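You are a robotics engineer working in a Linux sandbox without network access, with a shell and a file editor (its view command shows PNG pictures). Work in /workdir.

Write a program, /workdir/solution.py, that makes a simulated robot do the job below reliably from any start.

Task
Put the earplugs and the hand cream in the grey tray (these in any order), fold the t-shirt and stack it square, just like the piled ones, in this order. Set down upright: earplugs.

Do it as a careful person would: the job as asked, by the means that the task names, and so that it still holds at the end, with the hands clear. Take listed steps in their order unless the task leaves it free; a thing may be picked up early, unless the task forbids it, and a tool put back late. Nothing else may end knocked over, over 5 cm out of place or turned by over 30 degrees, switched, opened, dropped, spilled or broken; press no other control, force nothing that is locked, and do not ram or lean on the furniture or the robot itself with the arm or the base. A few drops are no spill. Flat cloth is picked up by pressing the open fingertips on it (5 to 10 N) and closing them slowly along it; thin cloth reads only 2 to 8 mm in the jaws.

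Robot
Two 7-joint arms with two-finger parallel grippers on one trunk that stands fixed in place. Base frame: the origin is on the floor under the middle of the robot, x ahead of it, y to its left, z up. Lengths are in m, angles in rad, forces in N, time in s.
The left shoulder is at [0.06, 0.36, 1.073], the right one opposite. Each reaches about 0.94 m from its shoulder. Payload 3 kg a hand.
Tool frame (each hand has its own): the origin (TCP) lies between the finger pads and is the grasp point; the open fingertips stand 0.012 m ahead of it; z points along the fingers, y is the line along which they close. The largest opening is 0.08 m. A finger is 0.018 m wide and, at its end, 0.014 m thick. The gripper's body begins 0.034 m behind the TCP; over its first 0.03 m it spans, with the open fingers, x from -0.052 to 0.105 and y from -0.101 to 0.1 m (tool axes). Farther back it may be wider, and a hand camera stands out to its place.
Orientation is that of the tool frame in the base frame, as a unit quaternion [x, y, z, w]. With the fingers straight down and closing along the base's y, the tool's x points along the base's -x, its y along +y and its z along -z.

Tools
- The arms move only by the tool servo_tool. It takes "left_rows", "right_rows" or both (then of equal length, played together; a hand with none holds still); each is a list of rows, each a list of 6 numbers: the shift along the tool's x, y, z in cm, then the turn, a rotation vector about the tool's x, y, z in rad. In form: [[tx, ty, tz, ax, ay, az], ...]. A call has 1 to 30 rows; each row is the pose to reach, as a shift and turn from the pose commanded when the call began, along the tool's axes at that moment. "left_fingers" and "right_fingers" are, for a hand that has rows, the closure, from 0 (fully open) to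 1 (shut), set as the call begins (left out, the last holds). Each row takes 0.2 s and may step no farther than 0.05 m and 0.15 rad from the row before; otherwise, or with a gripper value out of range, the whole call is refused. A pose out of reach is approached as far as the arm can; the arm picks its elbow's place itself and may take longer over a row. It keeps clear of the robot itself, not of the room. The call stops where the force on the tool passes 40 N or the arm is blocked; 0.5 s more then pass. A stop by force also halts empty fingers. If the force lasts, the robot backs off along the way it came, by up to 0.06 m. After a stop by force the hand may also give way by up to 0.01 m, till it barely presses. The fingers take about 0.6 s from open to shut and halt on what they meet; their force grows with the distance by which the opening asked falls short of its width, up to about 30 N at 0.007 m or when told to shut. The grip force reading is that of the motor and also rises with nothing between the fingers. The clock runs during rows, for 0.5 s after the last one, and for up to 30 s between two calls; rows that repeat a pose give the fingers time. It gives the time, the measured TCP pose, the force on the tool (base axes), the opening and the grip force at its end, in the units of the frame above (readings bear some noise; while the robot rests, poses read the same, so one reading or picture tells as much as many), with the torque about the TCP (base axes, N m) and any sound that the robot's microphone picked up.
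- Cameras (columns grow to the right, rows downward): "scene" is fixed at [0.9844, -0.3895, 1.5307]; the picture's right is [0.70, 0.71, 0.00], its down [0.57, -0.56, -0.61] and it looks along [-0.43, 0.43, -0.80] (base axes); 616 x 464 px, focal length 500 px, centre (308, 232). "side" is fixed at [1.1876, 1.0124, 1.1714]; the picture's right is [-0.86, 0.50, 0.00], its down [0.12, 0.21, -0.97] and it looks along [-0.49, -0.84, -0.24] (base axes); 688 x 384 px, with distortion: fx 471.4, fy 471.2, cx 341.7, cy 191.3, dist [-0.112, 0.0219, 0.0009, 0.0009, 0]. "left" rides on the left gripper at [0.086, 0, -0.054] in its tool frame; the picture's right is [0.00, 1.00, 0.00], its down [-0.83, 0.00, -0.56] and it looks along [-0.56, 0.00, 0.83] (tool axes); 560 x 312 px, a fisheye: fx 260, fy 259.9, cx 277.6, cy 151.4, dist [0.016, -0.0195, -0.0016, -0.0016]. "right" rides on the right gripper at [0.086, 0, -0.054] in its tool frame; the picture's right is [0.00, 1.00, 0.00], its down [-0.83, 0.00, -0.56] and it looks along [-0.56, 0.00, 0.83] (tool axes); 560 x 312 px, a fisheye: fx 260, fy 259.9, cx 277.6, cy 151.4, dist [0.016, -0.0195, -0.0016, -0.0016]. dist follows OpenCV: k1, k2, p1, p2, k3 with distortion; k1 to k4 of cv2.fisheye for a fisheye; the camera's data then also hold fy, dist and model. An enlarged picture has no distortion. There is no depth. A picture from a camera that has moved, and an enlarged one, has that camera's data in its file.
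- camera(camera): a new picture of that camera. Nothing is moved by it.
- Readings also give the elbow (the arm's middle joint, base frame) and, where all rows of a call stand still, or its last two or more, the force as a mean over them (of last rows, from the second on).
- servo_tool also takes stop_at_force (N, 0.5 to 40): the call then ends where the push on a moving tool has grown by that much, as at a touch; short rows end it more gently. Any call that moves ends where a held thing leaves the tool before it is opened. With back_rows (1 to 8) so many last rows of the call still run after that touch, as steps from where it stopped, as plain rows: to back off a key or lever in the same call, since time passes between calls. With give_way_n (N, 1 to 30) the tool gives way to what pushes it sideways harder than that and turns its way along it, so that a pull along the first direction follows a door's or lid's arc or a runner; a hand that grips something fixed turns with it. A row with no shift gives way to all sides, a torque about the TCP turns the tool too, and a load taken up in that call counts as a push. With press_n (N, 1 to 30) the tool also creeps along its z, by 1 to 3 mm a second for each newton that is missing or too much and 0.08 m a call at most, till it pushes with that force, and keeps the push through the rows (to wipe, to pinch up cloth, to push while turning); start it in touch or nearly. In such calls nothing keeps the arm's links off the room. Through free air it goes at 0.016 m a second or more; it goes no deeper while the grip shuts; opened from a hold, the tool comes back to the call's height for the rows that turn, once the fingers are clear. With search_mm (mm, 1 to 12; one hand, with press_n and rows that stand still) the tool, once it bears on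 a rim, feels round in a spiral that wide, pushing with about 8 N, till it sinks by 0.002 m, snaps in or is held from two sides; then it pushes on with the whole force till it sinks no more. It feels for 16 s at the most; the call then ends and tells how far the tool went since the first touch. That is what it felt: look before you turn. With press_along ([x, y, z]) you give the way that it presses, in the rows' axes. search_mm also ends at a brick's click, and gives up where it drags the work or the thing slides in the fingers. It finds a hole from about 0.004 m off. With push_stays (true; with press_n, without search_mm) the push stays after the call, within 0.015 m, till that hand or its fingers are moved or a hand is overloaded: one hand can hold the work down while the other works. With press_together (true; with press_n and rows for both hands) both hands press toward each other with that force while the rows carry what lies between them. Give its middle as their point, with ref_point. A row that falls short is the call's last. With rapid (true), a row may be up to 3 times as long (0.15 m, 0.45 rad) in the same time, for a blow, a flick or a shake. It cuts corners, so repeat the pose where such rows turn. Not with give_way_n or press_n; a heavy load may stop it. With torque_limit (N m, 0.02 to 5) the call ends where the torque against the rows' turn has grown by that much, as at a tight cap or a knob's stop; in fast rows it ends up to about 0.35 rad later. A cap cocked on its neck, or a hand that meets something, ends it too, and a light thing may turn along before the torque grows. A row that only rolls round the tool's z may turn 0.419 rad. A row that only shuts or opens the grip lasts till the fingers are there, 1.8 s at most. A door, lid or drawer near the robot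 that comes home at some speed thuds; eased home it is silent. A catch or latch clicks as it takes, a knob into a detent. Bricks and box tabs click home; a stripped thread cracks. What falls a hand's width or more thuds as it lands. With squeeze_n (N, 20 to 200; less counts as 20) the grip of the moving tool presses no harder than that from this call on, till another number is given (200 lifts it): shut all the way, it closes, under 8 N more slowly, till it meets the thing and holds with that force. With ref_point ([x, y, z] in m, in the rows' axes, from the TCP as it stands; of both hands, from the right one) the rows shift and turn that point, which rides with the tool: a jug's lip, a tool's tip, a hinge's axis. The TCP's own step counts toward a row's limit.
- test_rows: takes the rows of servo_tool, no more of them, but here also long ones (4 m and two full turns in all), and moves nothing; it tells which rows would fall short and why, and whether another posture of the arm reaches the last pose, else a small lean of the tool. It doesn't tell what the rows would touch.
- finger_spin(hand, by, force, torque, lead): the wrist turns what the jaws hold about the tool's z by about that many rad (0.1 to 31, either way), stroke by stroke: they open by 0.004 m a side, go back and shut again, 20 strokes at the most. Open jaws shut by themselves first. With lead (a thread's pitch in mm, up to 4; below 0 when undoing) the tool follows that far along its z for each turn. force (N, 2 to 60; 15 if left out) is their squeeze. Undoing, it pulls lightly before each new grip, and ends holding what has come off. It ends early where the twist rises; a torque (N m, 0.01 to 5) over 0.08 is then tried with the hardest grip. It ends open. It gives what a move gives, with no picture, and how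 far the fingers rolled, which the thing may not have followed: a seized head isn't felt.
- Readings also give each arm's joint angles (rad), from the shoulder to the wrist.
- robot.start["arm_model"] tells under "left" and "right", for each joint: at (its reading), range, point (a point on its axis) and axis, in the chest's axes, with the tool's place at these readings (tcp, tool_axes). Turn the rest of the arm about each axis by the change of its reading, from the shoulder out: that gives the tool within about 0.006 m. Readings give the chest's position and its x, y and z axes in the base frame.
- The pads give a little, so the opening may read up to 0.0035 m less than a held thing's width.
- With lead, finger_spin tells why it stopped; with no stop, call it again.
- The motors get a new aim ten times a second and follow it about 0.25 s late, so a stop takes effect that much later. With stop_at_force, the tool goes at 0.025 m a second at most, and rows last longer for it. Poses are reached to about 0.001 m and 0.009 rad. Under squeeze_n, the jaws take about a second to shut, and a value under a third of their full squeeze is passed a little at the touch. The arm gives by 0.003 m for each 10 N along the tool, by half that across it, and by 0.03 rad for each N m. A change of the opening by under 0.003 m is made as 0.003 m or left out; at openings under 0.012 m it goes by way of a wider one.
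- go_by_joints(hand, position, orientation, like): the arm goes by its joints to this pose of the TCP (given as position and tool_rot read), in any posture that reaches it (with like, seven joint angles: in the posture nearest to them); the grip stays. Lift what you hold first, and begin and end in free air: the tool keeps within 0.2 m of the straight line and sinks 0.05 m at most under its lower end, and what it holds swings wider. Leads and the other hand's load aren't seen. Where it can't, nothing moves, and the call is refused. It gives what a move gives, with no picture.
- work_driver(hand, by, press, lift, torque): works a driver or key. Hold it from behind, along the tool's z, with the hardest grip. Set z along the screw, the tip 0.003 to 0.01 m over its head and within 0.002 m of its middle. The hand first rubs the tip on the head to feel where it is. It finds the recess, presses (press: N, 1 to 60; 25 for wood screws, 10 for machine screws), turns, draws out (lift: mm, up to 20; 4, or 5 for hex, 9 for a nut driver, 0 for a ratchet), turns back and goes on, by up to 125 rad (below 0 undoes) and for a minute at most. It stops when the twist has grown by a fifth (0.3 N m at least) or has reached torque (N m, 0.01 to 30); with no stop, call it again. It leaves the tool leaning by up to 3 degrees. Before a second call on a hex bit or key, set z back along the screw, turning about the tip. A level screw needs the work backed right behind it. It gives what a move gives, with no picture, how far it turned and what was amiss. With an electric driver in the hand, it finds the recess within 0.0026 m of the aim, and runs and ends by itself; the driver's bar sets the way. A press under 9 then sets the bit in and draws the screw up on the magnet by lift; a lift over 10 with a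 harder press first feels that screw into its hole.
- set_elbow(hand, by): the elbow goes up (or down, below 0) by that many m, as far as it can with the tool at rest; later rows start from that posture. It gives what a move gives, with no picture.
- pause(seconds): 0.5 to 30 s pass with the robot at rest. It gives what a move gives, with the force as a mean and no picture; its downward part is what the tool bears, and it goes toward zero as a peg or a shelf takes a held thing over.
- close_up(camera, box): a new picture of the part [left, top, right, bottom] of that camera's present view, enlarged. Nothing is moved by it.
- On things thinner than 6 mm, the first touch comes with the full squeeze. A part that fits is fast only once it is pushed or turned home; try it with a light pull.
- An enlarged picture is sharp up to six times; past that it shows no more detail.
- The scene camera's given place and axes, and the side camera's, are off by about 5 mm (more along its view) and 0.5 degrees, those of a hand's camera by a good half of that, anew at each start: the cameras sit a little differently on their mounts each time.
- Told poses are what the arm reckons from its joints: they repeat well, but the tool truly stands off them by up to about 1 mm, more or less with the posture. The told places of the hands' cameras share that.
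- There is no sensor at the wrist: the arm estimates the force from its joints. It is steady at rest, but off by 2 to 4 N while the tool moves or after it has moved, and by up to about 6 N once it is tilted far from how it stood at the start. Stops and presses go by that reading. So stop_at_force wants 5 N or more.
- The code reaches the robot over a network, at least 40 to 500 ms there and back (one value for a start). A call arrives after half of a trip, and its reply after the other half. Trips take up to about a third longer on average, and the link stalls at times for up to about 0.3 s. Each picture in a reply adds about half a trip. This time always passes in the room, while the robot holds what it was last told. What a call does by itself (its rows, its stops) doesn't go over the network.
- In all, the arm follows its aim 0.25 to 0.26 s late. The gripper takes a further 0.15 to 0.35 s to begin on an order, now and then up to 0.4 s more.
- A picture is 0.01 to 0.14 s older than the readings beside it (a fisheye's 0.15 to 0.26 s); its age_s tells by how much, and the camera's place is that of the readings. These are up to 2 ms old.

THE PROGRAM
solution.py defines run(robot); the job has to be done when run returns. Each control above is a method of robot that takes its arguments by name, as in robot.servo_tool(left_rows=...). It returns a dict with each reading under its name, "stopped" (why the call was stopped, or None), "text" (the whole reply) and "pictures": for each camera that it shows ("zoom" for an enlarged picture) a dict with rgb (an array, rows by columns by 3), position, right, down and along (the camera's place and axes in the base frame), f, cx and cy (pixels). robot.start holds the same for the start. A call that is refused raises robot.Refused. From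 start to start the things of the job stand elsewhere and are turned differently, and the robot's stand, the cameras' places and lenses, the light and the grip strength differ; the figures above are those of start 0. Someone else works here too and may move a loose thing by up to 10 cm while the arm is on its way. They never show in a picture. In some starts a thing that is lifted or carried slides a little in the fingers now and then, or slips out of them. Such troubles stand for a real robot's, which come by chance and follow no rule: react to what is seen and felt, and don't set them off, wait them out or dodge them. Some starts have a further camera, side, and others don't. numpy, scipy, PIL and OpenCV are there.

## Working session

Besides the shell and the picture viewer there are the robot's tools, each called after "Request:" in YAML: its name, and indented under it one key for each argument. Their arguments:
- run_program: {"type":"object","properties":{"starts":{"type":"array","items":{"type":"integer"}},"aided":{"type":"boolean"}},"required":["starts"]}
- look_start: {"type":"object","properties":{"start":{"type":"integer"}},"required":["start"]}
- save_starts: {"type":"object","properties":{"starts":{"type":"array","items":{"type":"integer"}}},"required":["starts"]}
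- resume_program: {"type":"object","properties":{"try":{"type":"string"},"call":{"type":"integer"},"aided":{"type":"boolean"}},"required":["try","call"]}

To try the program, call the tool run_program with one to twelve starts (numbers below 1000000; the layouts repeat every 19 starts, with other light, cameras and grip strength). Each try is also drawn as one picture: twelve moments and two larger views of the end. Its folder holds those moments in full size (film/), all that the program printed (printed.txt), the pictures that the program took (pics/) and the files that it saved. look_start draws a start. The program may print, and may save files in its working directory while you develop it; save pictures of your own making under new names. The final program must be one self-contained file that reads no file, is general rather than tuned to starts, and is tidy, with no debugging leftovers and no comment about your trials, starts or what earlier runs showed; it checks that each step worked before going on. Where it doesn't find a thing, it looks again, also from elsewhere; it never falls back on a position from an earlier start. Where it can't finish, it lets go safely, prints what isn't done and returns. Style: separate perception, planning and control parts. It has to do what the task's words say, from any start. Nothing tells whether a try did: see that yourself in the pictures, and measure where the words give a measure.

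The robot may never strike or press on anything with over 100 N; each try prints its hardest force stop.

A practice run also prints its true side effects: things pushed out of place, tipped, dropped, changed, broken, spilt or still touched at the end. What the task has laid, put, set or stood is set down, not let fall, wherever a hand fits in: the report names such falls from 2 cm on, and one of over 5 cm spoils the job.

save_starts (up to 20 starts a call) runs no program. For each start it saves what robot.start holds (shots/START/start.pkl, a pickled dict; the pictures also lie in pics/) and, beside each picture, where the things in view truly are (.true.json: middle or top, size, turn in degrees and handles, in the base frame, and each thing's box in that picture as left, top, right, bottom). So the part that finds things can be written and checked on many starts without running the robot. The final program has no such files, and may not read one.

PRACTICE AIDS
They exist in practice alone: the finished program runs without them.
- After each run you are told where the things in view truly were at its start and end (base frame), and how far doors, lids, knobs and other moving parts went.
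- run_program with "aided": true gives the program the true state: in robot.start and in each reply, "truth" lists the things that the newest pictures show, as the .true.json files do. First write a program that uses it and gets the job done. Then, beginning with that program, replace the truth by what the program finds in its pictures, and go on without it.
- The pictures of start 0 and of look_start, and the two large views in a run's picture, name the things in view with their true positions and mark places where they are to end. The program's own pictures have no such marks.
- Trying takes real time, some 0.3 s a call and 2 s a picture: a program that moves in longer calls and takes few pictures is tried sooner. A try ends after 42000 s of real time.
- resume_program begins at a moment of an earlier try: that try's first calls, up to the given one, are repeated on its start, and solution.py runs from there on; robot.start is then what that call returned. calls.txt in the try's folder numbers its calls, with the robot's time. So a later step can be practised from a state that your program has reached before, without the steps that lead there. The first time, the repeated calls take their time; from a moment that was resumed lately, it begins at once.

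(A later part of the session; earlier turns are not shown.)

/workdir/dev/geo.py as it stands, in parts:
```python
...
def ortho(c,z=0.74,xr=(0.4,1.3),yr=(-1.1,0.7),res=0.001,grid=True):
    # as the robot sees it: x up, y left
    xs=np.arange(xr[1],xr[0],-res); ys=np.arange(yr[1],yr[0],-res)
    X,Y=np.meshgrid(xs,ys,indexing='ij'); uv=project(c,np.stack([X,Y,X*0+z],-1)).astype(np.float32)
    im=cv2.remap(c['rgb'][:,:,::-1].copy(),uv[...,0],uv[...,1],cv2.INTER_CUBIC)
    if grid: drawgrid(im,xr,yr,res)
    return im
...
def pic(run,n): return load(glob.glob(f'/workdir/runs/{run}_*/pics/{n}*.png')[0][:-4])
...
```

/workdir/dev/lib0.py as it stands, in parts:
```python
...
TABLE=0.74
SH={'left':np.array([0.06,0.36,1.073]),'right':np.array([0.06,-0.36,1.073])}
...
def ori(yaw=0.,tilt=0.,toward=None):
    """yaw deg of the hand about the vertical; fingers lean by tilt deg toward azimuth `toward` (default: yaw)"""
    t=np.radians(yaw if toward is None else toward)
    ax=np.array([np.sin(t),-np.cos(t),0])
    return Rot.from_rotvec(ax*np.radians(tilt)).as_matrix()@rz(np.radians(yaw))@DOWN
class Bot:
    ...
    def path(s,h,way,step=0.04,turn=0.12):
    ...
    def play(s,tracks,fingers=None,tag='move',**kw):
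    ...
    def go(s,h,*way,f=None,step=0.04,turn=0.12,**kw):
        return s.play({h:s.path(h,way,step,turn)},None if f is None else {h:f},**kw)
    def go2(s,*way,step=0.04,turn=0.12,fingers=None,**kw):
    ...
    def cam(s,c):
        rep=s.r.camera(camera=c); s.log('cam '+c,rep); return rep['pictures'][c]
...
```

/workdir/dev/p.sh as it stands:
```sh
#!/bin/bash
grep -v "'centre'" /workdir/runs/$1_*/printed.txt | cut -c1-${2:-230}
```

Request:
resume_program:
  try: "004_start3"
  call: 13
  aided: true

```text
start 3: the program ran to its end; ended at 54 s after 17 calls; force stops 0; side effects: work tee is still touched; picture: runs/006_start3/film.png
truly, at the start (base frame, m): earplugs middle [0.603, -0.047, 0.763], turned -114.0 degrees; grey tray top [0.799, 0.187, 0.744], turned -117.0 degrees; hand cream middle [0.71, 0.01, 0.755], turned 18.0 degrees; work t-shirt middle [0.79, -0.291, 0.757], its own corners (two of the hem, then the upper outer ends) [[0.758, -0.438, 0.742], [0.78, -0.432, 0.741], [0.596, -0.231, 0.741], [0.687, -0.324, 0.746]], the middle of its top edge [0.854, -0.038, 0.746], 32% lying open; grey tray middle [0.799, 0.187, 0.752], turned -117.0 degrees
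truly, at the end (base frame, m): earplugs middle [0.761, 0.206, 0.767], turned -114.0 degrees; grey tray top [0.799, 0.187, 0.744], turned -117.0 degrees; hand cream middle [0.826, 0.174, 0.759], turned 18.0 degrees; work t-shirt middle [0.545, -0.56, 0.848], its own corners (two of the hem, then the upper outer ends) [[0.511, -0.549, 0.713], [0.723, -0.45, 0.741], [0.454, -0.539, 0.542], [0.466, -0.614, 1.209]], the middle of its top edge [0.438, -0.654, 0.858], 22% lying open
48], [0.664, -0.125, 0.742], [0.742, -0.523, 0.749]], 'top_z': 0.84, 'own_corners': [[0.758, -0.439, 0.742], [0.78, -0.432, 0.741], [0.593, -0.241, 0.741], [0.665, -0.349, 0.807]], 'lies_open': 0.32, 'neck': [0.833, -0.047, 0.754]}
[12] cam scene t=None wall=47128
      {'centre': [0.785, -0.3, 0.761], 'corners': [[0.93, -0.49, 0.742], [0.837, -0.012, 0.748], [0.664, -0.125, 0.742], [0.742, -0.523, 0.749]], 'top_z': 0.84, 'own_corners': [[0.758, -0.439, 0.742], [0.78, -0.432, 0.741], [0.593, -0.241, 0.741], [0.665, -0.349, 0.807]], 'lies_open': 0.32, 'neck': [0.833, -0.047, 0.754]}
[13] move t=53.8 wall=47162 | l [0.4829, 0.1483, 1.2474] F[-0.3, 0.2, -1.2] o0.0 g26.7 | r [0.4804, -0.6009, 1.2455] F[0.3, 0.1, 0.4] o0.0022 g6.6
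      {'centre': [0.548, -0.56, 0.849], 'corners': [[0.815, -0.531, 0.747], [0.75, -0.404, 0.747], [0.425, -0.486, 0.567], [0.463, -0.684, 0.786]], 'top_z': 1.242, 'own_corners': [[0.513, -0.549, 0.712], [0.723, -0.45, 0.741], [0.462, -0.54, 0.542], [0.467, -0.613, 1.208]], 'lies_open': 0.22, 'neck': [0.48, -0.663, 0.858]}
[14] cam scene t=None wall=47163
      {'centre': [0.547, -0.559, 0.848], 'corners': [[0.815, -0.531, 0.747], [0.75, -0.404, 0.747], [0.422, -0.493, 0.561], [0.451, -0.681, 0.785]], 'top_z': 1.242, 'own_corners': [[0.513, -0.549, 0.712], [0.723, -0.45, 0.741], [0.465, -0.538, 0.542], [0.467, -0.613, 1.208]], 'lies_open': 0.22, 'neck': [0.474, -0.661, 0.858]}
[15] cam side t=None wall=47164
      {'centre': [0.547, -0.559, 0.848], 'corners': [[0.815, -0.531, 0.747], [0.75, -0.404, 0.747], [0.425, -0.491, 0.561], [0.436, -0.676, 0.786]], 'top_z': 1.242, 'own_corners': [[0.513, -0.549, 0.712], [0.723, -0.45, 0.741], [0.465, -0.537, 0.542], [0.467, -0.613, 1.208]], 'lies_open': 0.22, 'neck': [0.465, -0.659, 0.857]}
[16] cam left t=None wall=47165
      {'centre': [0.546, -0.559, 0.848], 'corners': [[0.815, -0.531, 0.747], [0.75, -0.404, 0.747], [0.425, -0.49, 0.561], [0.417, -0.669, 0.788]], 'top_z': 1.242, 'own_corners': [[0.512, -0.549, 0.712], [0.723, -0.45, 0.741], [0.46, -0.536, 0.542], [0.467, -0.613, 1.209]], 'lies_open': 0.22, 'neck': [0.453, -0.657, 0.857]}
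[17] cam right t=None wall=47166
      {'centre': [0.545, -0.56, 0.848], 'corners': [[0.815, -0.531, 0.747], [0.75, -0.404, 0.747], [0.424, -0.489, 0.562], [0.403, -0.663, 0.789]], 'top_z': 1.242, 'own_corners': [[0.511, -0.549, 0.713], [0.723, -0.45, 0.741], [0.456, -0.537, 0.542], [0.467, -0.614, 1.209]], 'lies_open': 0.22, 'neck': [0.443, -0.655, 0.858]}
```

```bash
cd /workdir; dev/p.sh 006 ; dev/m.py 006 3
```

```text
[1] move t=31.3 wall=46997 | l [0.551, 0.0992, 0.9521] F[-2.2, 1.3, -1.5] o0.055 g0.2 | r [0.6047, -0.3355, 1.0672] F[1.5, -0.2, -0.6] o0.08 g0.1
[2] move t=33.5 wall=47000 | l [0.551, 0.0992, 0.9523] F[1.2, 1.1, -1.3] o0.055 g0.1 | r [0.6722, -0.328, 0.7753] F[0.8, -0.3, 1.1] o0.04 g0.0
[3] grip0.5 t=35.2 wall=47012 | l [0.5511, 0.0992, 0.9523] F[1.5, 0.4, -1.2] o0.055 g0.1 | r [0.6718, -0.3281, 0.765] F[1.9, 0.0, 1.0] o0.04 g0.1
[4] grip1 t=41.2 wall=47065 | l [0.5509, 0.0993, 0.9524] F[1.5, 0.4, -1.1] o0.055 g0.0 | r [0.6724, -0.3282, 0.7572] F[0.4, 0.7, 6.6] o0.0022 g6.7
[5] cam right t=None wall=47066
[6] move t=42.4 wall=47076 | l [0.5518, 0.1, 0.9519] F[-0.5, 1.5, 0.0] o0.055 g0.0 | r [0.6789, -0.3596, 0.8461] F[0.5, -0.3, -0.3] o0.0022 g6.1
[7] cam right t=None wall=47077
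[8] cam scene t=None wall=47078
[9] move t=45.3 wall=47096 | l [0.6131, -0.2305, 0.7775] F[1.3, 0.5, 0.4] o0.0448 g0.0 | r [0.6794, -0.3601, 0.8466] F[0.4, -0.6, 0.9] o0.0022 g6.7
[10] grip0.4375 t=47.0 wall=47109 | l [0.6137, -0.2309, 0.7631] F[0.1, 1.0, 3.5] o0.0448 g0.0 | r [0.6793, -0.3602, 0.8466] F[0.4, -0.6, 0.9] o0.0022 g6.9
[11] grip1 t=49.2 wall=47126 | l [0.6142, -0.2307, 0.7583] F[-0.1, 0.5, 7.7] o0.0 g27.0 | r [0.6792, -0.3601, 0.8467] F[0.4, -0.6, 0.9] o0.0022 g6.7
[12] cam scene t=None wall=47128
[13] move t=53.8 wall=47162 | l [0.4829, 0.1483, 1.2474] F[-0.3, 0.2, -1.2] o0.0 g26.7 | r [0.4804, -0.6009, 1.2455] F[0.3, 0.1, 0.4] o0.0022 g6.6
[14] cam scene t=None wall=47163
[15] cam side t=None wall=47164
[16] cam left t=None wall=47165
[17] cam right t=None wall=47166
9
```

View /workdir/v/m.png

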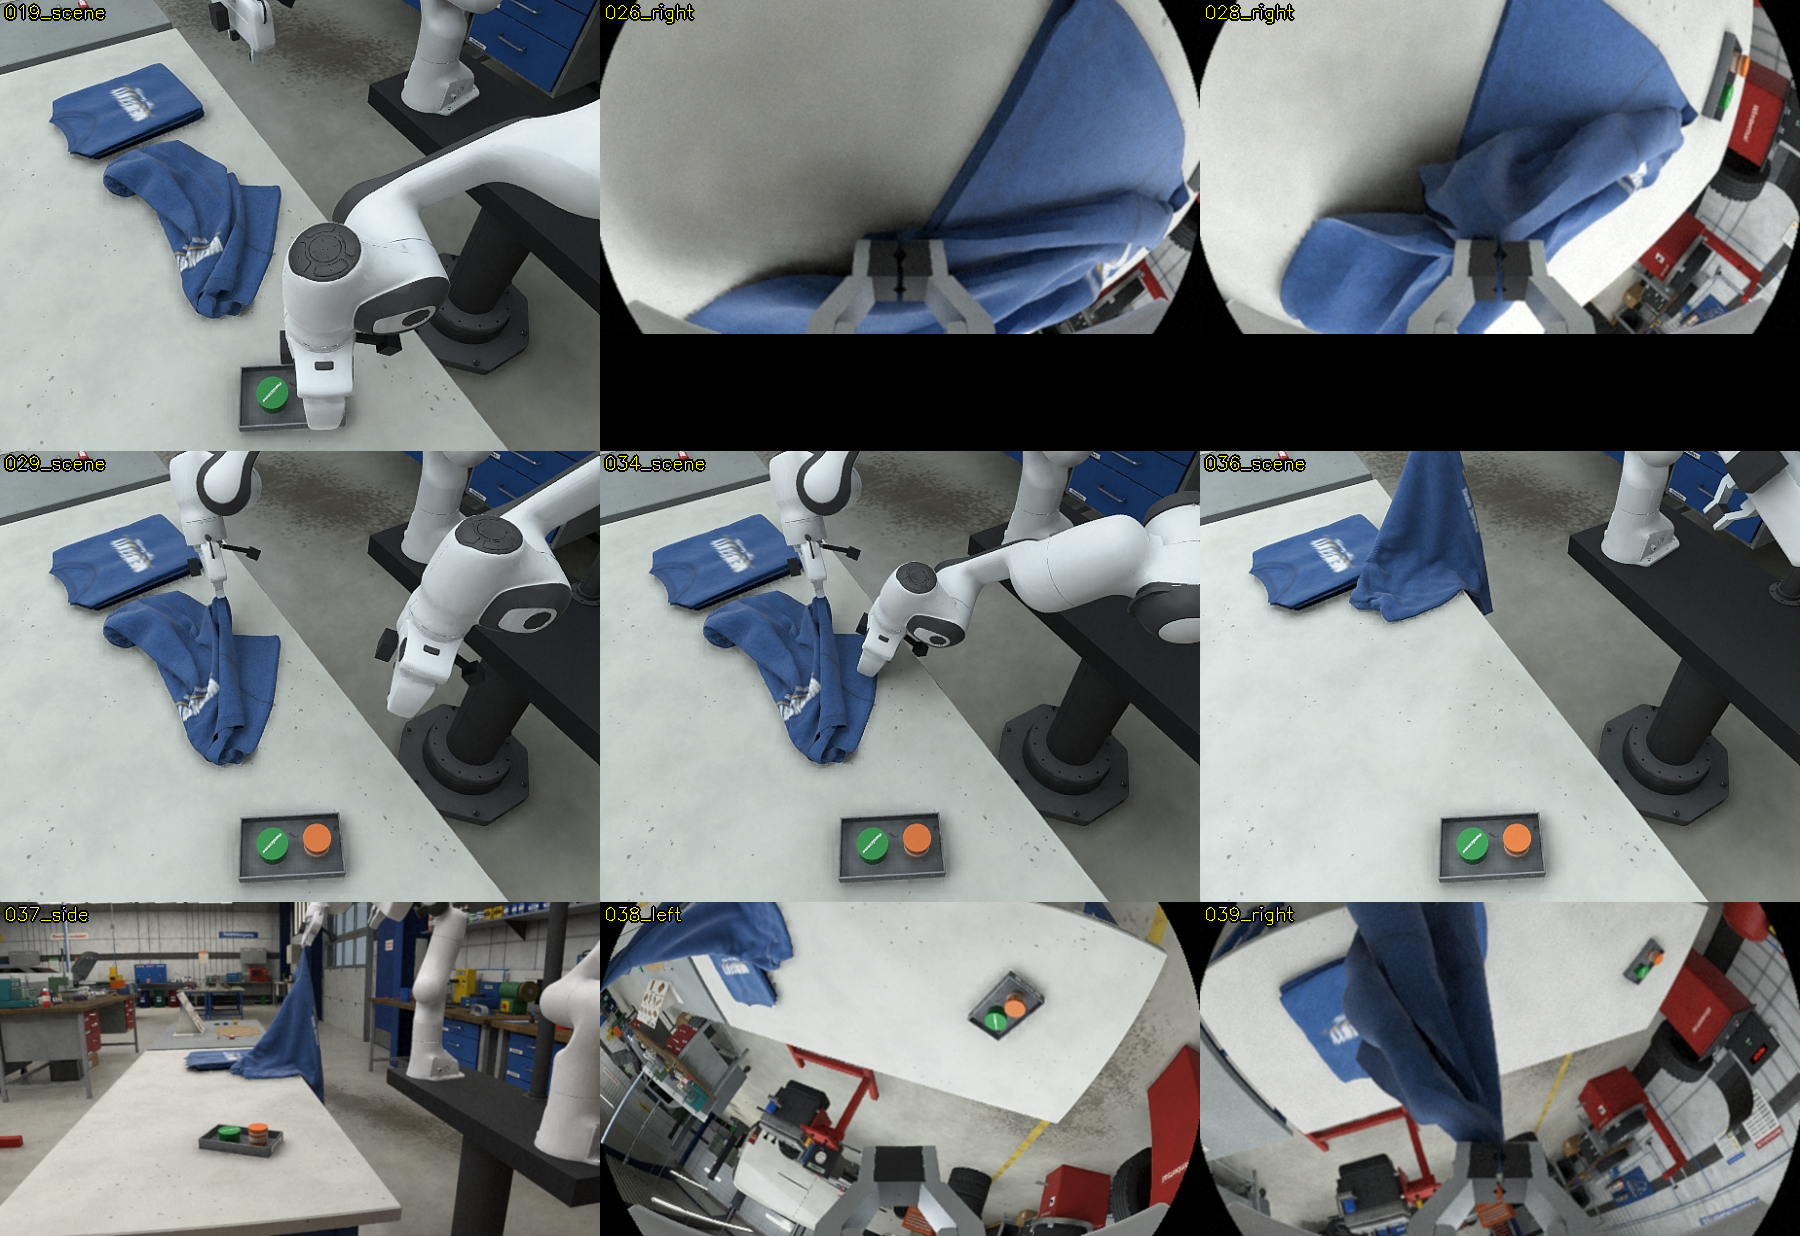

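```bash
cd /workdir; cat runs/006_start3/calls.txt | tail -22 | tr '\n' ';'; cat >> dev/lib0.py <<'E'
def tcp_h(R):
    t=np.arccos(np.clip(-R[2,2],-1,1)); return 0.012*np.cos(t)+0.009*np.sin(t)
def pinch2(b,spec,press=7,above=0.05,thick=0.004):
    """spec: hand -> (xy, R, opening); xy is where the fingertips meet the table"""
    tr={}; fi={}
    for h,(p,R,o) in spec.items():
        P=np.array([p[0],p[1],TABLE+thick+tcp_h(R)]); P[:2]-=0.012*R[:2,2]
        tr[h]=b.path(h,[(P+[0,0,above],R)],0.048,0.14); fi[h]=1-o/0.08; spec[h]=(P,R,o)
    n=max(len(t) for t in tr.values())
    for h,(P,R,o) in spec.items():
        tr[h]=tr[h]+[tr[h][-1]]*(n-len(tr[h]))+[(P+[0,0,above*k],R) for k in (0.4,0.1,0)]
    b.play(tr,fi,tag='approach')
    b.play({h:[b.cmd[h]]*3 for h in spec},None,tag='press',press_n=press)
    return b.play({h:[b.cmd[h]]*3 for h in spec},{h:1 for h in spec},tag='close',press_n=press)
E
cat > dev/e5.py <<'E'
def run(robot):
    b=Bot(robot)
    b.play({'left':b.path('left',[((0.55,0.1,0.95),ori(-45,12))],0.048)},{'left':0.5},squeeze_n=200)
    pinch2(b,{'right':((0.672,-0.328),ori(-12,0),0.04)},thick=0.008)
    b.go('right',((0.68,-0.37,0.85),ori(-12,30,toward=80)),step=0.048)
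    pinch2(b,{'left':((0.606,-0.238),ori(-40,15),0.04)})
    b.go2((((0.62,-0.12,1.0),ori(-35,30)),((0.66,-0.42,1.0),ori(10,30))),
          (((0.66,0.02,1.3),ori(-25,55)),((0.66,-0.5,1.3),ori(0,55))),
          (((0.70,0.10,1.52),ori(-20,80)),((0.70,-0.58,1.52),ori(-5,80))),step=0.048)
    b.cam('scene'); b.cam('side')
    b.go2((((0.70,0.13,1.52),None),((0.70,-0.61,1.52),None)),step=0.01)
    b.cam('scene'); b.cam('side'); b.cam('left'); b.cam('right')
E
cat dev/lib0.py dev/e5.py > solution.py; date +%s
```

```text
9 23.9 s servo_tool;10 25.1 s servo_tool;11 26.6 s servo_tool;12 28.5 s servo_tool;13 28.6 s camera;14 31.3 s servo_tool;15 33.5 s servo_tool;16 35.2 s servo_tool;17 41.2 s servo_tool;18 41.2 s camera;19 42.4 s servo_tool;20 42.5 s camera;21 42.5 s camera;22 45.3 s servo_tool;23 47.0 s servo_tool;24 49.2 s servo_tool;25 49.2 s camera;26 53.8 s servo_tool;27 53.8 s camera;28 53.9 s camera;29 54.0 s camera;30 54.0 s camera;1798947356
```

Request:
resume_program:
  try: "004_start3"
  call: 13
  aided: true

```text
start 3: the program ran to its end; ended at 55 s after 16 calls; force stops 0; side effects: work tee is still touched; picture: runs/007_start3/film.png
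truly, at the start (base frame, m): earplugs middle [0.603, -0.047, 0.763], turned -114.0 degrees; grey tray top [0.799, 0.187, 0.744], turned -117.0 degrees; hand cream middle [0.71, 0.01, 0.755], turned 18.0 degrees; work t-shirt middle [0.79, -0.291, 0.757], its own corners (two of the hem, then the upper outer ends) [[0.758, -0.438, 0.742], [0.78, -0.432, 0.741], [0.596, -0.231, 0.741], [0.687, -0.324, 0.746]], the middle of its top edge [0.854, -0.038, 0.746], 32% lying open; grey tray middle [0.799, 0.187, 0.752], turned -117.0 degrees
truly, at the end (base frame, m): earplugs middle [0.761, 0.206, 0.767], turned -114.0 degrees; grey tray top [0.799, 0.187, 0.744], turned -117.0 degrees; hand cream middle [0.826, 0.174, 0.759], turned 18.0 degrees; work t-shirt middle [0.724, -0.259, 1.379], its own corners (two of the hem, then the upper outer ends) [[0.716, -0.505, 1.057], [0.716, -0.061, 1.043], [0.711, 0.122, 1.511], [0.722, -0.59, 1.515]], the middle of its top edge [0.759, -0.225, 1.504], 11% lying open
_corners': [[0.746, -0.52, 1.04], [0.753, -0.072, 1.016], [0.713, 0.09, 1.508], [0.724, -0.569, 1.515]], 'lies_open': 0.12, 'neck': [0.78, -0.232, 1.418]}
[11] cam side t=None wall=47569
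      {'centre': [0.73, -0.261, 1.353], 'corners': [[0.729, -0.588, 1.515], [0.726, 0.087, 1.529], [0.707, 0.095, 1.515], [0.709, -0.586, 1.528]], 'top_z': 1.539, 'own_corners': [[0.74, -0.518, 1.038], [0.748, -0.066, 1.016], [0.713, 0.09, 1.508], [0.723, -0.569, 1.515]], 'lies_open': 0.11, 'neck': [0.763, -0.232, 1.415]}
[12] move t=55.0 wall=47600 | l [0.7001, 0.1277, 1.519] F[0.6, -6.3, -4.2] o0.0035 g34.7 | r [0.7029, -0.6043, 1.518] F[-0.6, 7.9, -0.1] o0.0035 g34.9
      {'centre': [0.724, -0.259, 1.379], 'corners': [[0.729, -0.612, 1.522], [0.724, 0.117, 1.532], [0.704, 0.126, 1.518], [0.701, -0.604, 1.532]], 'top_z': 1.554, 'own_corners': [[0.715, -0.506, 1.058], [0.716, -0.062, 1.044], [0.711, 0.122, 1.511], [0.722, -0.59, 1.515]], 'lies_open': 0.11, 'neck': [0.76, -0.225, 1.506]}
   right off by 0.0067 0.014  [-0.583, 0.014, 0.23, 1.489, 0.819, 0.368, -0.846]
[13] cam scene t=None wall=47602
      {'centre': [0.724, -0.259, 1.379], 'corners': [[0.729, -0.612, 1.522], [0.724, 0.117, 1.532], [0.704, 0.126, 1.518], [0.701, -0.604, 1.532]], 'top_z': 1.554, 'own_corners': [[0.715, -0.506, 1.058], [0.716, -0.061, 1.044], [0.711, 0.122, 1.511], [0.722, -0.59, 1.515]], 'lies_open': 0.11, 'neck': [0.76, -0.225, 1.507]}
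[14] cam side t=None wall=47603
      {'centre': [0.724, -0.259, 1.379], 'corners': [[0.729, -0.612, 1.522], [0.724, 0.117, 1.532], [0.704, 0.126, 1.518], [0.701, -0.604, 1.532]], 'top_z': 1.554, 'own_corners': [[0.716, -0.505, 1.057], [0.717, -0.061, 1.043], [0.711, 0.122, 1.511], [0.722, -0.59, 1.515]], 'lies_open': 0.11, 'neck': [0.761, -0.225, 1.507]}
[15] cam left t=None wall=47605
      {'centre': [0.724, -0.259, 1.379], 'corners': [[0.729, -0.612, 1.522], [0.724, 0.117, 1.532], [0.704, 0.126, 1.518], [0.701, -0.604, 1.532]], 'top_z': 1.554, 'own_corners': [[0.716, -0.505, 1.058], [0.717, -0.061, 1.043], [0.711, 0.122, 1.511], [0.722, -0.59, 1.515]], 'lies_open': 0.11, 'neck': [0.76, -0.225, 1.505]}
[16] cam right t=None wall=47607
      {'centre': [0.724, -0.259, 1.379], 'corners': [[0.729, -0.612, 1.522], [0.724, 0.117, 1.532], [0.704, 0.126, 1.518], [0.701, -0.604, 1.532]], 'top_z': 1.553, 'own_corners': [[0.716, -0.506, 1.058], [0.716, -0.061, 1.044], [0.711, 0.122, 1.511], [0.722, -0.59, 1.515]], 'lies_open': 0.11, 'neck': [0.759, -0.225, 1.504]}
```

```bash
cd /workdir; dev/p.sh 007 ; dev/m.py 007 3
```

```text
[1] move t=31.1 wall=47370 | l [0.5506, 0.0989, 0.9522] F[0.1, -0.1, -1.8] o0.04 g0.2 | r [0.6047, -0.3355, 1.0671] F[2.1, 0.3, -0.6] o0.08 g0.1
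[2] approach t=33.5 wall=47375 | l [0.5508, 0.0991, 0.9524] F[-0.3, 0.8, -1.4] o0.04 g0.1 | r [0.671, -0.3282, 0.7601] F[0.8, -0.9, 1.1] o0.04 g0.0
[3] press t=34.6 wall=47383 | l [0.5508, 0.0991, 0.9524] F[-0.2, 0.8, -1.4] o0.04 g0.1 | r [0.6718, -0.3281, 0.7569] F[0.4, -0.3, 4.5] o0.04 g0.0
[4] close t=37.2 wall=47410 | l [0.5507, 0.0991, 0.9524] F[-0.5, 0.8, -1.1] o0.04 g0.0 | r [0.6725, -0.3279, 0.7568] F[1.8, 0.6, 5.5] o0.0035 g34.9
[5] move t=38.7 wall=47428 | l [0.551, 0.099, 0.9523] F[0.4, -1.1, -0.5] o0.04 g0.0 | r [0.6802, -0.3694, 0.8464] F[0.7, -0.3, 0.8] o0.0035 g35.0
[6] approach t=41.5 wall=47452 | l [0.6057, -0.2378, 0.7616] F[0.7, 0.5, -0.1] o0.04 g0.1 | r [0.6798, -0.3699, 0.8469] F[1.0, 0.5, 1.6] o0.0035 g35.2
[7] press t=42.6 wall=47461 | l [0.6077, -0.2384, 0.7554] F[-1.1, 2.2, 4.0] o0.04 g0.2 | r [0.6795, -0.3697, 0.8468] F[1.1, 0.6, 1.5] o0.0035 g35.2
[8] close t=48.6 wall=47514 | l [0.6091, -0.2396, 0.7555] F[0.2, 1.8, 8.0] o0.0045 g11.5 | r [0.6794, -0.3697, 0.8469] F[1.2, 0.5, 1.6] o0.0035 g35.0
[9] move t=52.9 wall=47565 | l [0.702, 0.0955, 1.5165] F[1.4, -0.6, -5.5] o0.0042 g11.6 | r [0.7024, -0.5768, 1.518] F[-0.6, 1.4, 0.0] o0.0035 g34.8
   left off by 0.0060 0.006  [0.298, 0.026, 0.082, 1.546, -0.171, 0.183, 0.169]
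[10] cam scene t=None wall=47567
[11] cam side t=None wall=47569
[12] move t=55.0 wall=47600 | l [0.7001, 0.1277, 1.519] F[0.6, -6.3, -4.2] o0.0035 g34.7 | r [0.7029, -0.6043, 1.518] F[-0.6, 7.9, -0.1] o0.0035 g34.9
   right off by 0.0067 0.014  [-0.583, 0.014, 0.23, 1.489, 0.819, 0.368, -0.846]
[13] cam scene t=None wall=47602
[14] cam side t=None wall=47603
[15] cam left t=None wall=47605
[16] cam right t=None wall=47607
7
```

View /workdir/v/m.png

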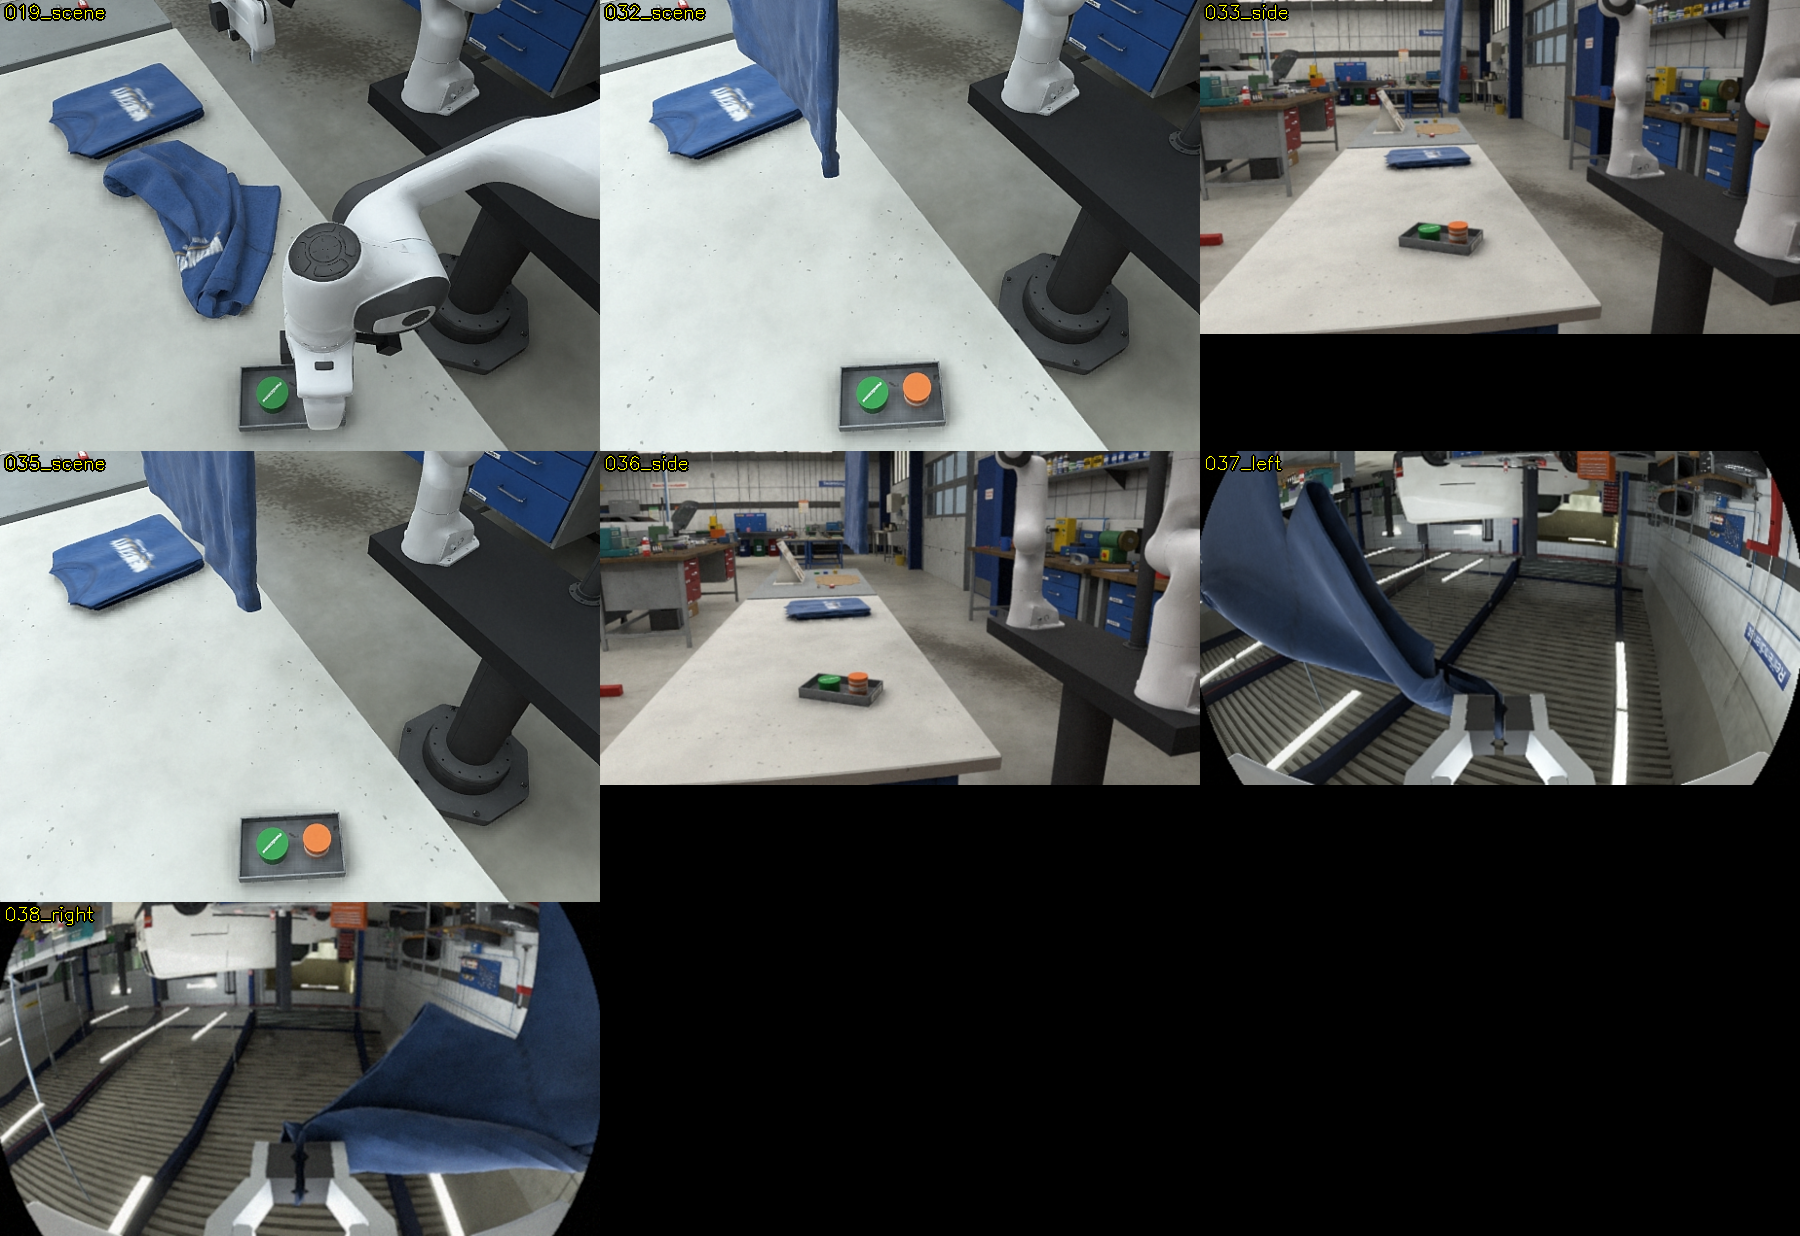

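```bash
cd /workdir; tail -8 runs/007_start3/calls.txt | tr '\n' ';'; cat >> dev/lib0.py <<'E'
def seg2(b,keys):
    """keys: list of (rows, (pl,Rl),(pr,Rr))"""
    cur=dict(b.cmd); tr={h:[] for h in SH}
    for n,*w in keys:
        for h,(q,Q) in zip(('left','right'),w):
            p,R=cur[h]; q=p if q is None else np.array(q,float); Q=R if Q is None else Q
            rv=Rot.from_matrix(R.T@Q).as_rotvec(); cur[h]=(q,Q)
            tr[h]+=[(p+(q-p)*k/n,R@Rot.from_rotvec(rv*k/n).as_matrix()) for k in range(1,n+1)]
    return tr
E
cat > dev/e6.py <<'E'
def run(robot):
    b=Bot(robot)
    def k(n,x,z,t,w=0.355,c=-0.24): return (n,((x,c+w,z),ori(-15,t)),((x,c-w,z),ori(0,t)))
    b.play(seg2(b,[k(6,0.56,1.32,55),k(2,0.56,1.32,55),k(3,0.88,1.30,65),k(1,0.88,1.26,62),k(5,0.62,0.86,20),k(3,0.57,0.765,10)]),rapid=True)
    b.cam('scene'); b.cam('side')
    b.play(seg2(b,[k(2,0.57,0.765,10),k(5,0.55,0.98,0)]),{'left':0.5,'right':0.5})
    b.play(seg2(b,[k(6,0.62,1.2,10,w=0.2,c=-0.15)]),{'left':0,'right':0})
    b.cam('scene'); b.cam('left'); b.cam('right')
E
cat dev/lib0.py dev/e6.py > solution.py; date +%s
```

```text
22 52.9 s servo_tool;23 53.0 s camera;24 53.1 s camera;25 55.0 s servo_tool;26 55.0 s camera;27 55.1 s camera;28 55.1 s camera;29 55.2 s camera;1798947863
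```

Request:
resume_program:
  try: "007_start3"
  call: 25
  aided: true

```text
start 3: the program crashed; ended at 62 s after 5 calls; force stops 0; side effects: none; picture: runs/008_start3/film.png
truly, at the start (base frame, m): earplugs middle [0.603, -0.047, 0.763], turned -114.0 degrees; grey tray top [0.799, 0.187, 0.744], turned -117.0 degrees; hand cream middle [0.71, 0.01, 0.755], turned 18.0 degrees; work t-shirt middle [0.79, -0.291, 0.757], its own corners (two of the hem, then the upper outer ends) [[0.758, -0.438, 0.742], [0.78, -0.432, 0.741], [0.596, -0.231, 0.741], [0.687, -0.324, 0.746]], the middle of its top edge [0.854, -0.038, 0.746], 32% lying open; grey tray middle [0.799, 0.187, 0.752], turned -117.0 degrees
truly, at the end (base frame, m): earplugs middle [0.761, 0.206, 0.767], turned -114.0 degrees; grey tray top [0.799, 0.187, 0.744], turned -117.0 degrees; hand cream middle [0.826, 0.174, 0.759], turned 18.0 degrees; work t-shirt middle [0.699, -0.232, 0.748], its own corners (two of the hem, then the upper outer ends) [[0.981, -0.513, 0.742], [1.003, -0.049, 0.742], [0.565, 0.103, 0.743], [0.576, -0.528, 0.741]], the middle of its top edge [0.628, -0.178, 0.766], 66% lying open; grey tray middle [0.799, 0.187, 0.752], turned -117.0 degrees; folded work t-shirt middle [0.824, -0.704, 0.769], turned -83.0 degrees; folded work t-shirt middle [0.829, -0.704, 0.749], turned -86.0 degrees
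[1] move t=59.8 wall=48233 | l [0.5711, 0.113, 0.7669] F[-0.1, -1.9, -0.5] o0.0032 g35.0 | r [0.5708, -0.5928, 0.7647] F[1.0, 3.1, 1.2] o0.0035 g35.1
      {'centre': [0.701, -0.252, 0.75], 'corners': [[0.998, -0.51, 0.742], [1.005, -0.043, 0.749], [0.567, 0.114, 0.75], [0.569, -0.602, 0.745]], 'top_z': 0.788, 'own_corners': [[0.998, -0.51, 0.742], [0.997, -0.049, 0.742], [0.568, 0.113, 0.752], [0.585, -0.587, 0.741]], 'lies_open': 0.66, 'neck': [0.615, -0.217, 0.775]}
[2] cam scene t=None wall=48234
      {'centre': [0.701, -0.252, 0.75], 'corners': [[0.998, -0.51, 0.742], [1.005, -0.043, 0.749], [0.567, 0.114, 0.75], [0.569, -0.602, 0.745]], 'top_z': 0.788, 'own_corners': [[0.998, -0.51, 0.742], [0.997, -0.049, 0.742], [0.568, 0.113, 0.752], [0.585, -0.587, 0.741]], 'lies_open': 0.66, 'neck': [0.616, -0.217, 0.775]}
[3] cam side t=None wall=48236
      {'centre': [0.701, -0.252, 0.75], 'corners': [[0.998, -0.51, 0.742], [1.005, -0.043, 0.749], [0.567, 0.114, 0.75], [0.569, -0.602, 0.744]], 'top_z': 0.788, 'own_corners': [[0.998, -0.51, 0.742], [0.997, -0.049, 0.742], [0.568, 0.113, 0.752], [0.585, -0.587, 0.741]], 'lies_open': 0.66, 'neck': [0.615, -0.217, 0.775]}
[4] move t=62.3 wall=48254 | l [0.5503, 0.1149, 0.9799] F[-0.4, -0.6, -0.1] o0.0403 g0.0 | r [0.5506, -0.5941, 0.9786] F[1.6, 0.4, 0.5] o0.0403 g0.1
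      {'centre': [0.699, -0.232, 0.748], 'corners': [[0.981, -0.513, 0.742], [1.013, -0.043, 0.747], [0.568, 0.114, 0.748], [0.568, -0.557, 0.744]], 'top_z': 0.78, 'own_corners': [[0.981, -0.513, 0.742], [1.003, -0.049, 0.742], [0.565, 0.103, 0.743], [0.576, -0.528, 0.741]], 'lies_open': 0.66, 'neck': [0.628, -0.178, 0.766]}
Traceback (most recent call last):
  File "solution.py", line 127, in run
    b.play(seg2(b,[k(6,0.62,1.2,10,w=0.2,c=-0.15)]),{'left':0,'right':0})
    ~~~~~~^^^^^^^^^^^^^^^^^^^^^^^^^^^^^^^^^^^^^^^^^^^^^^^^^^^^^^^^^^^^^^^
  File "solution.py", line 45, in play
    rep=s.r.servo_tool(**a); s.last=rep; s.log(tag,rep)
Refused: row 1 steps farther than a row can; nothing moved
```

```bash
cd /workdir; dev/p.sh 008 ; dev/m.py 008 3
```

```text
[1] move t=59.8 wall=48233 | l [0.5711, 0.113, 0.7669] F[-0.1, -1.9, -0.5] o0.0032 g35.0 | r [0.5708, -0.5928, 0.7647] F[1.0, 3.1, 1.2] o0.0035 g35.1
[2] cam scene t=None wall=48234
[3] cam side t=None wall=48236
[4] move t=62.3 wall=48254 | l [0.5503, 0.1149, 0.9799] F[-0.4, -0.6, -0.1] o0.0403 g0.0 | r [0.5506, -0.5941, 0.9786] F[1.6, 0.4, 0.5] o0.0403 g0.1
Traceback (most recent call last):
  File "solution.py", line 127, in run
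    b.play(seg2(b,[k(6,0.62,1.2,10,w=0.2,c=-0.15)]),{'left':0,'right':0})
    ~~~~~~^^^^^^^^^^^^^^^^^^^^^^^^^^^^^^^^^^^^^^^^^^^^^^^^^^^^^^^^^^^^^^^
  File "solution.py", line 45, in play
    rep=s.r.servo_tool(**a); s.last=rep; s.log(tag,rep)
Refused: row 1 steps farther than a row can; nothing moved
2
```

View /workdir/v/m.png

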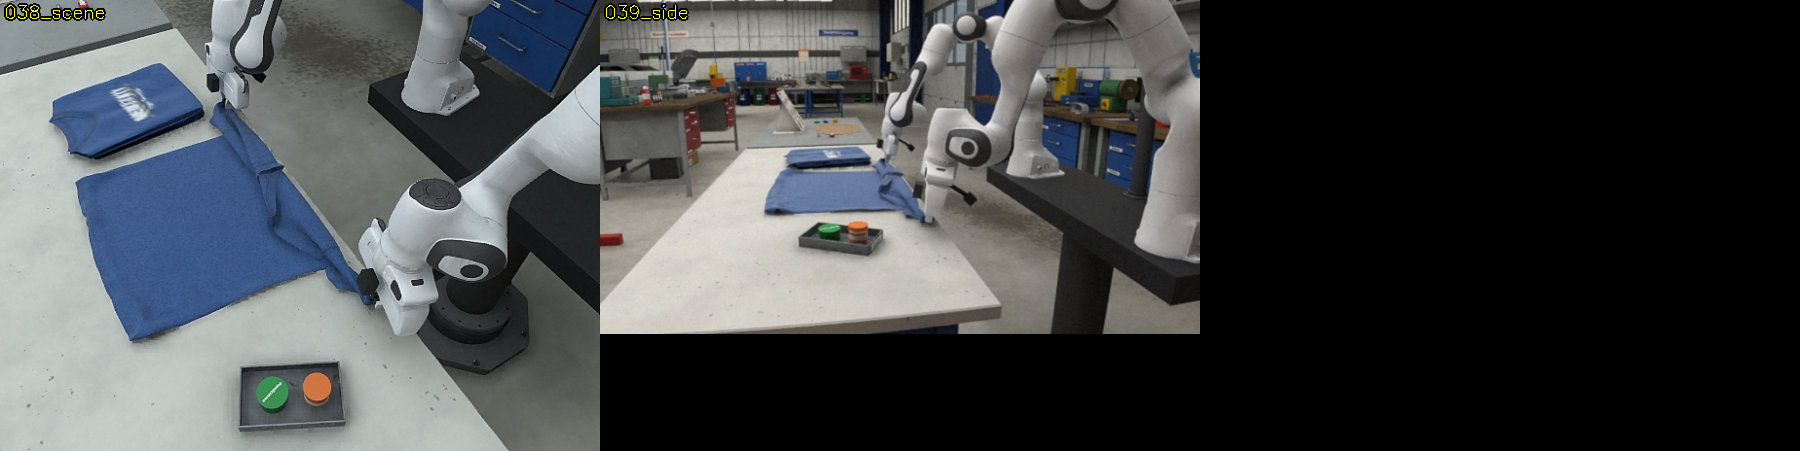

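```bash
cd /workdir/dev; ls ../runs/008_start3/film ../runs/008_start3/pics; python3 - <<'E'
from geo import *
c=pic('008','038')
a=ortho(c,xr=(0.45,1.15),yr=(-0.9,0.3),res=0.0008)
import glob
f=sorted(glob.glob('../runs/008_start3/film/*.png'))[-1]
c['rgb']=cv2.imread(f)[:,:,::-1].copy(); print(c['rgb'].shape)
b=ortho(c,xr=(0.45,1.15),yr=(-0.9,0.3),res=0.0008)
cv2.imwrite('../v/o.png',np.vstack([a,b]))
E
```

```text
../runs/008_start3/film:
00_29s.png
01_35s.png
02_35s.png
03_41s.png
04_41s.png
05_49s.png
06_49s.png
07_55s.png
08_55s.png
09_60s.png
10_60s.png
11_62s.png

../runs/008_start3/pics:
038_scene.json
038_scene.png
039_side.json
039_side.png
(400, 640, 3)
```

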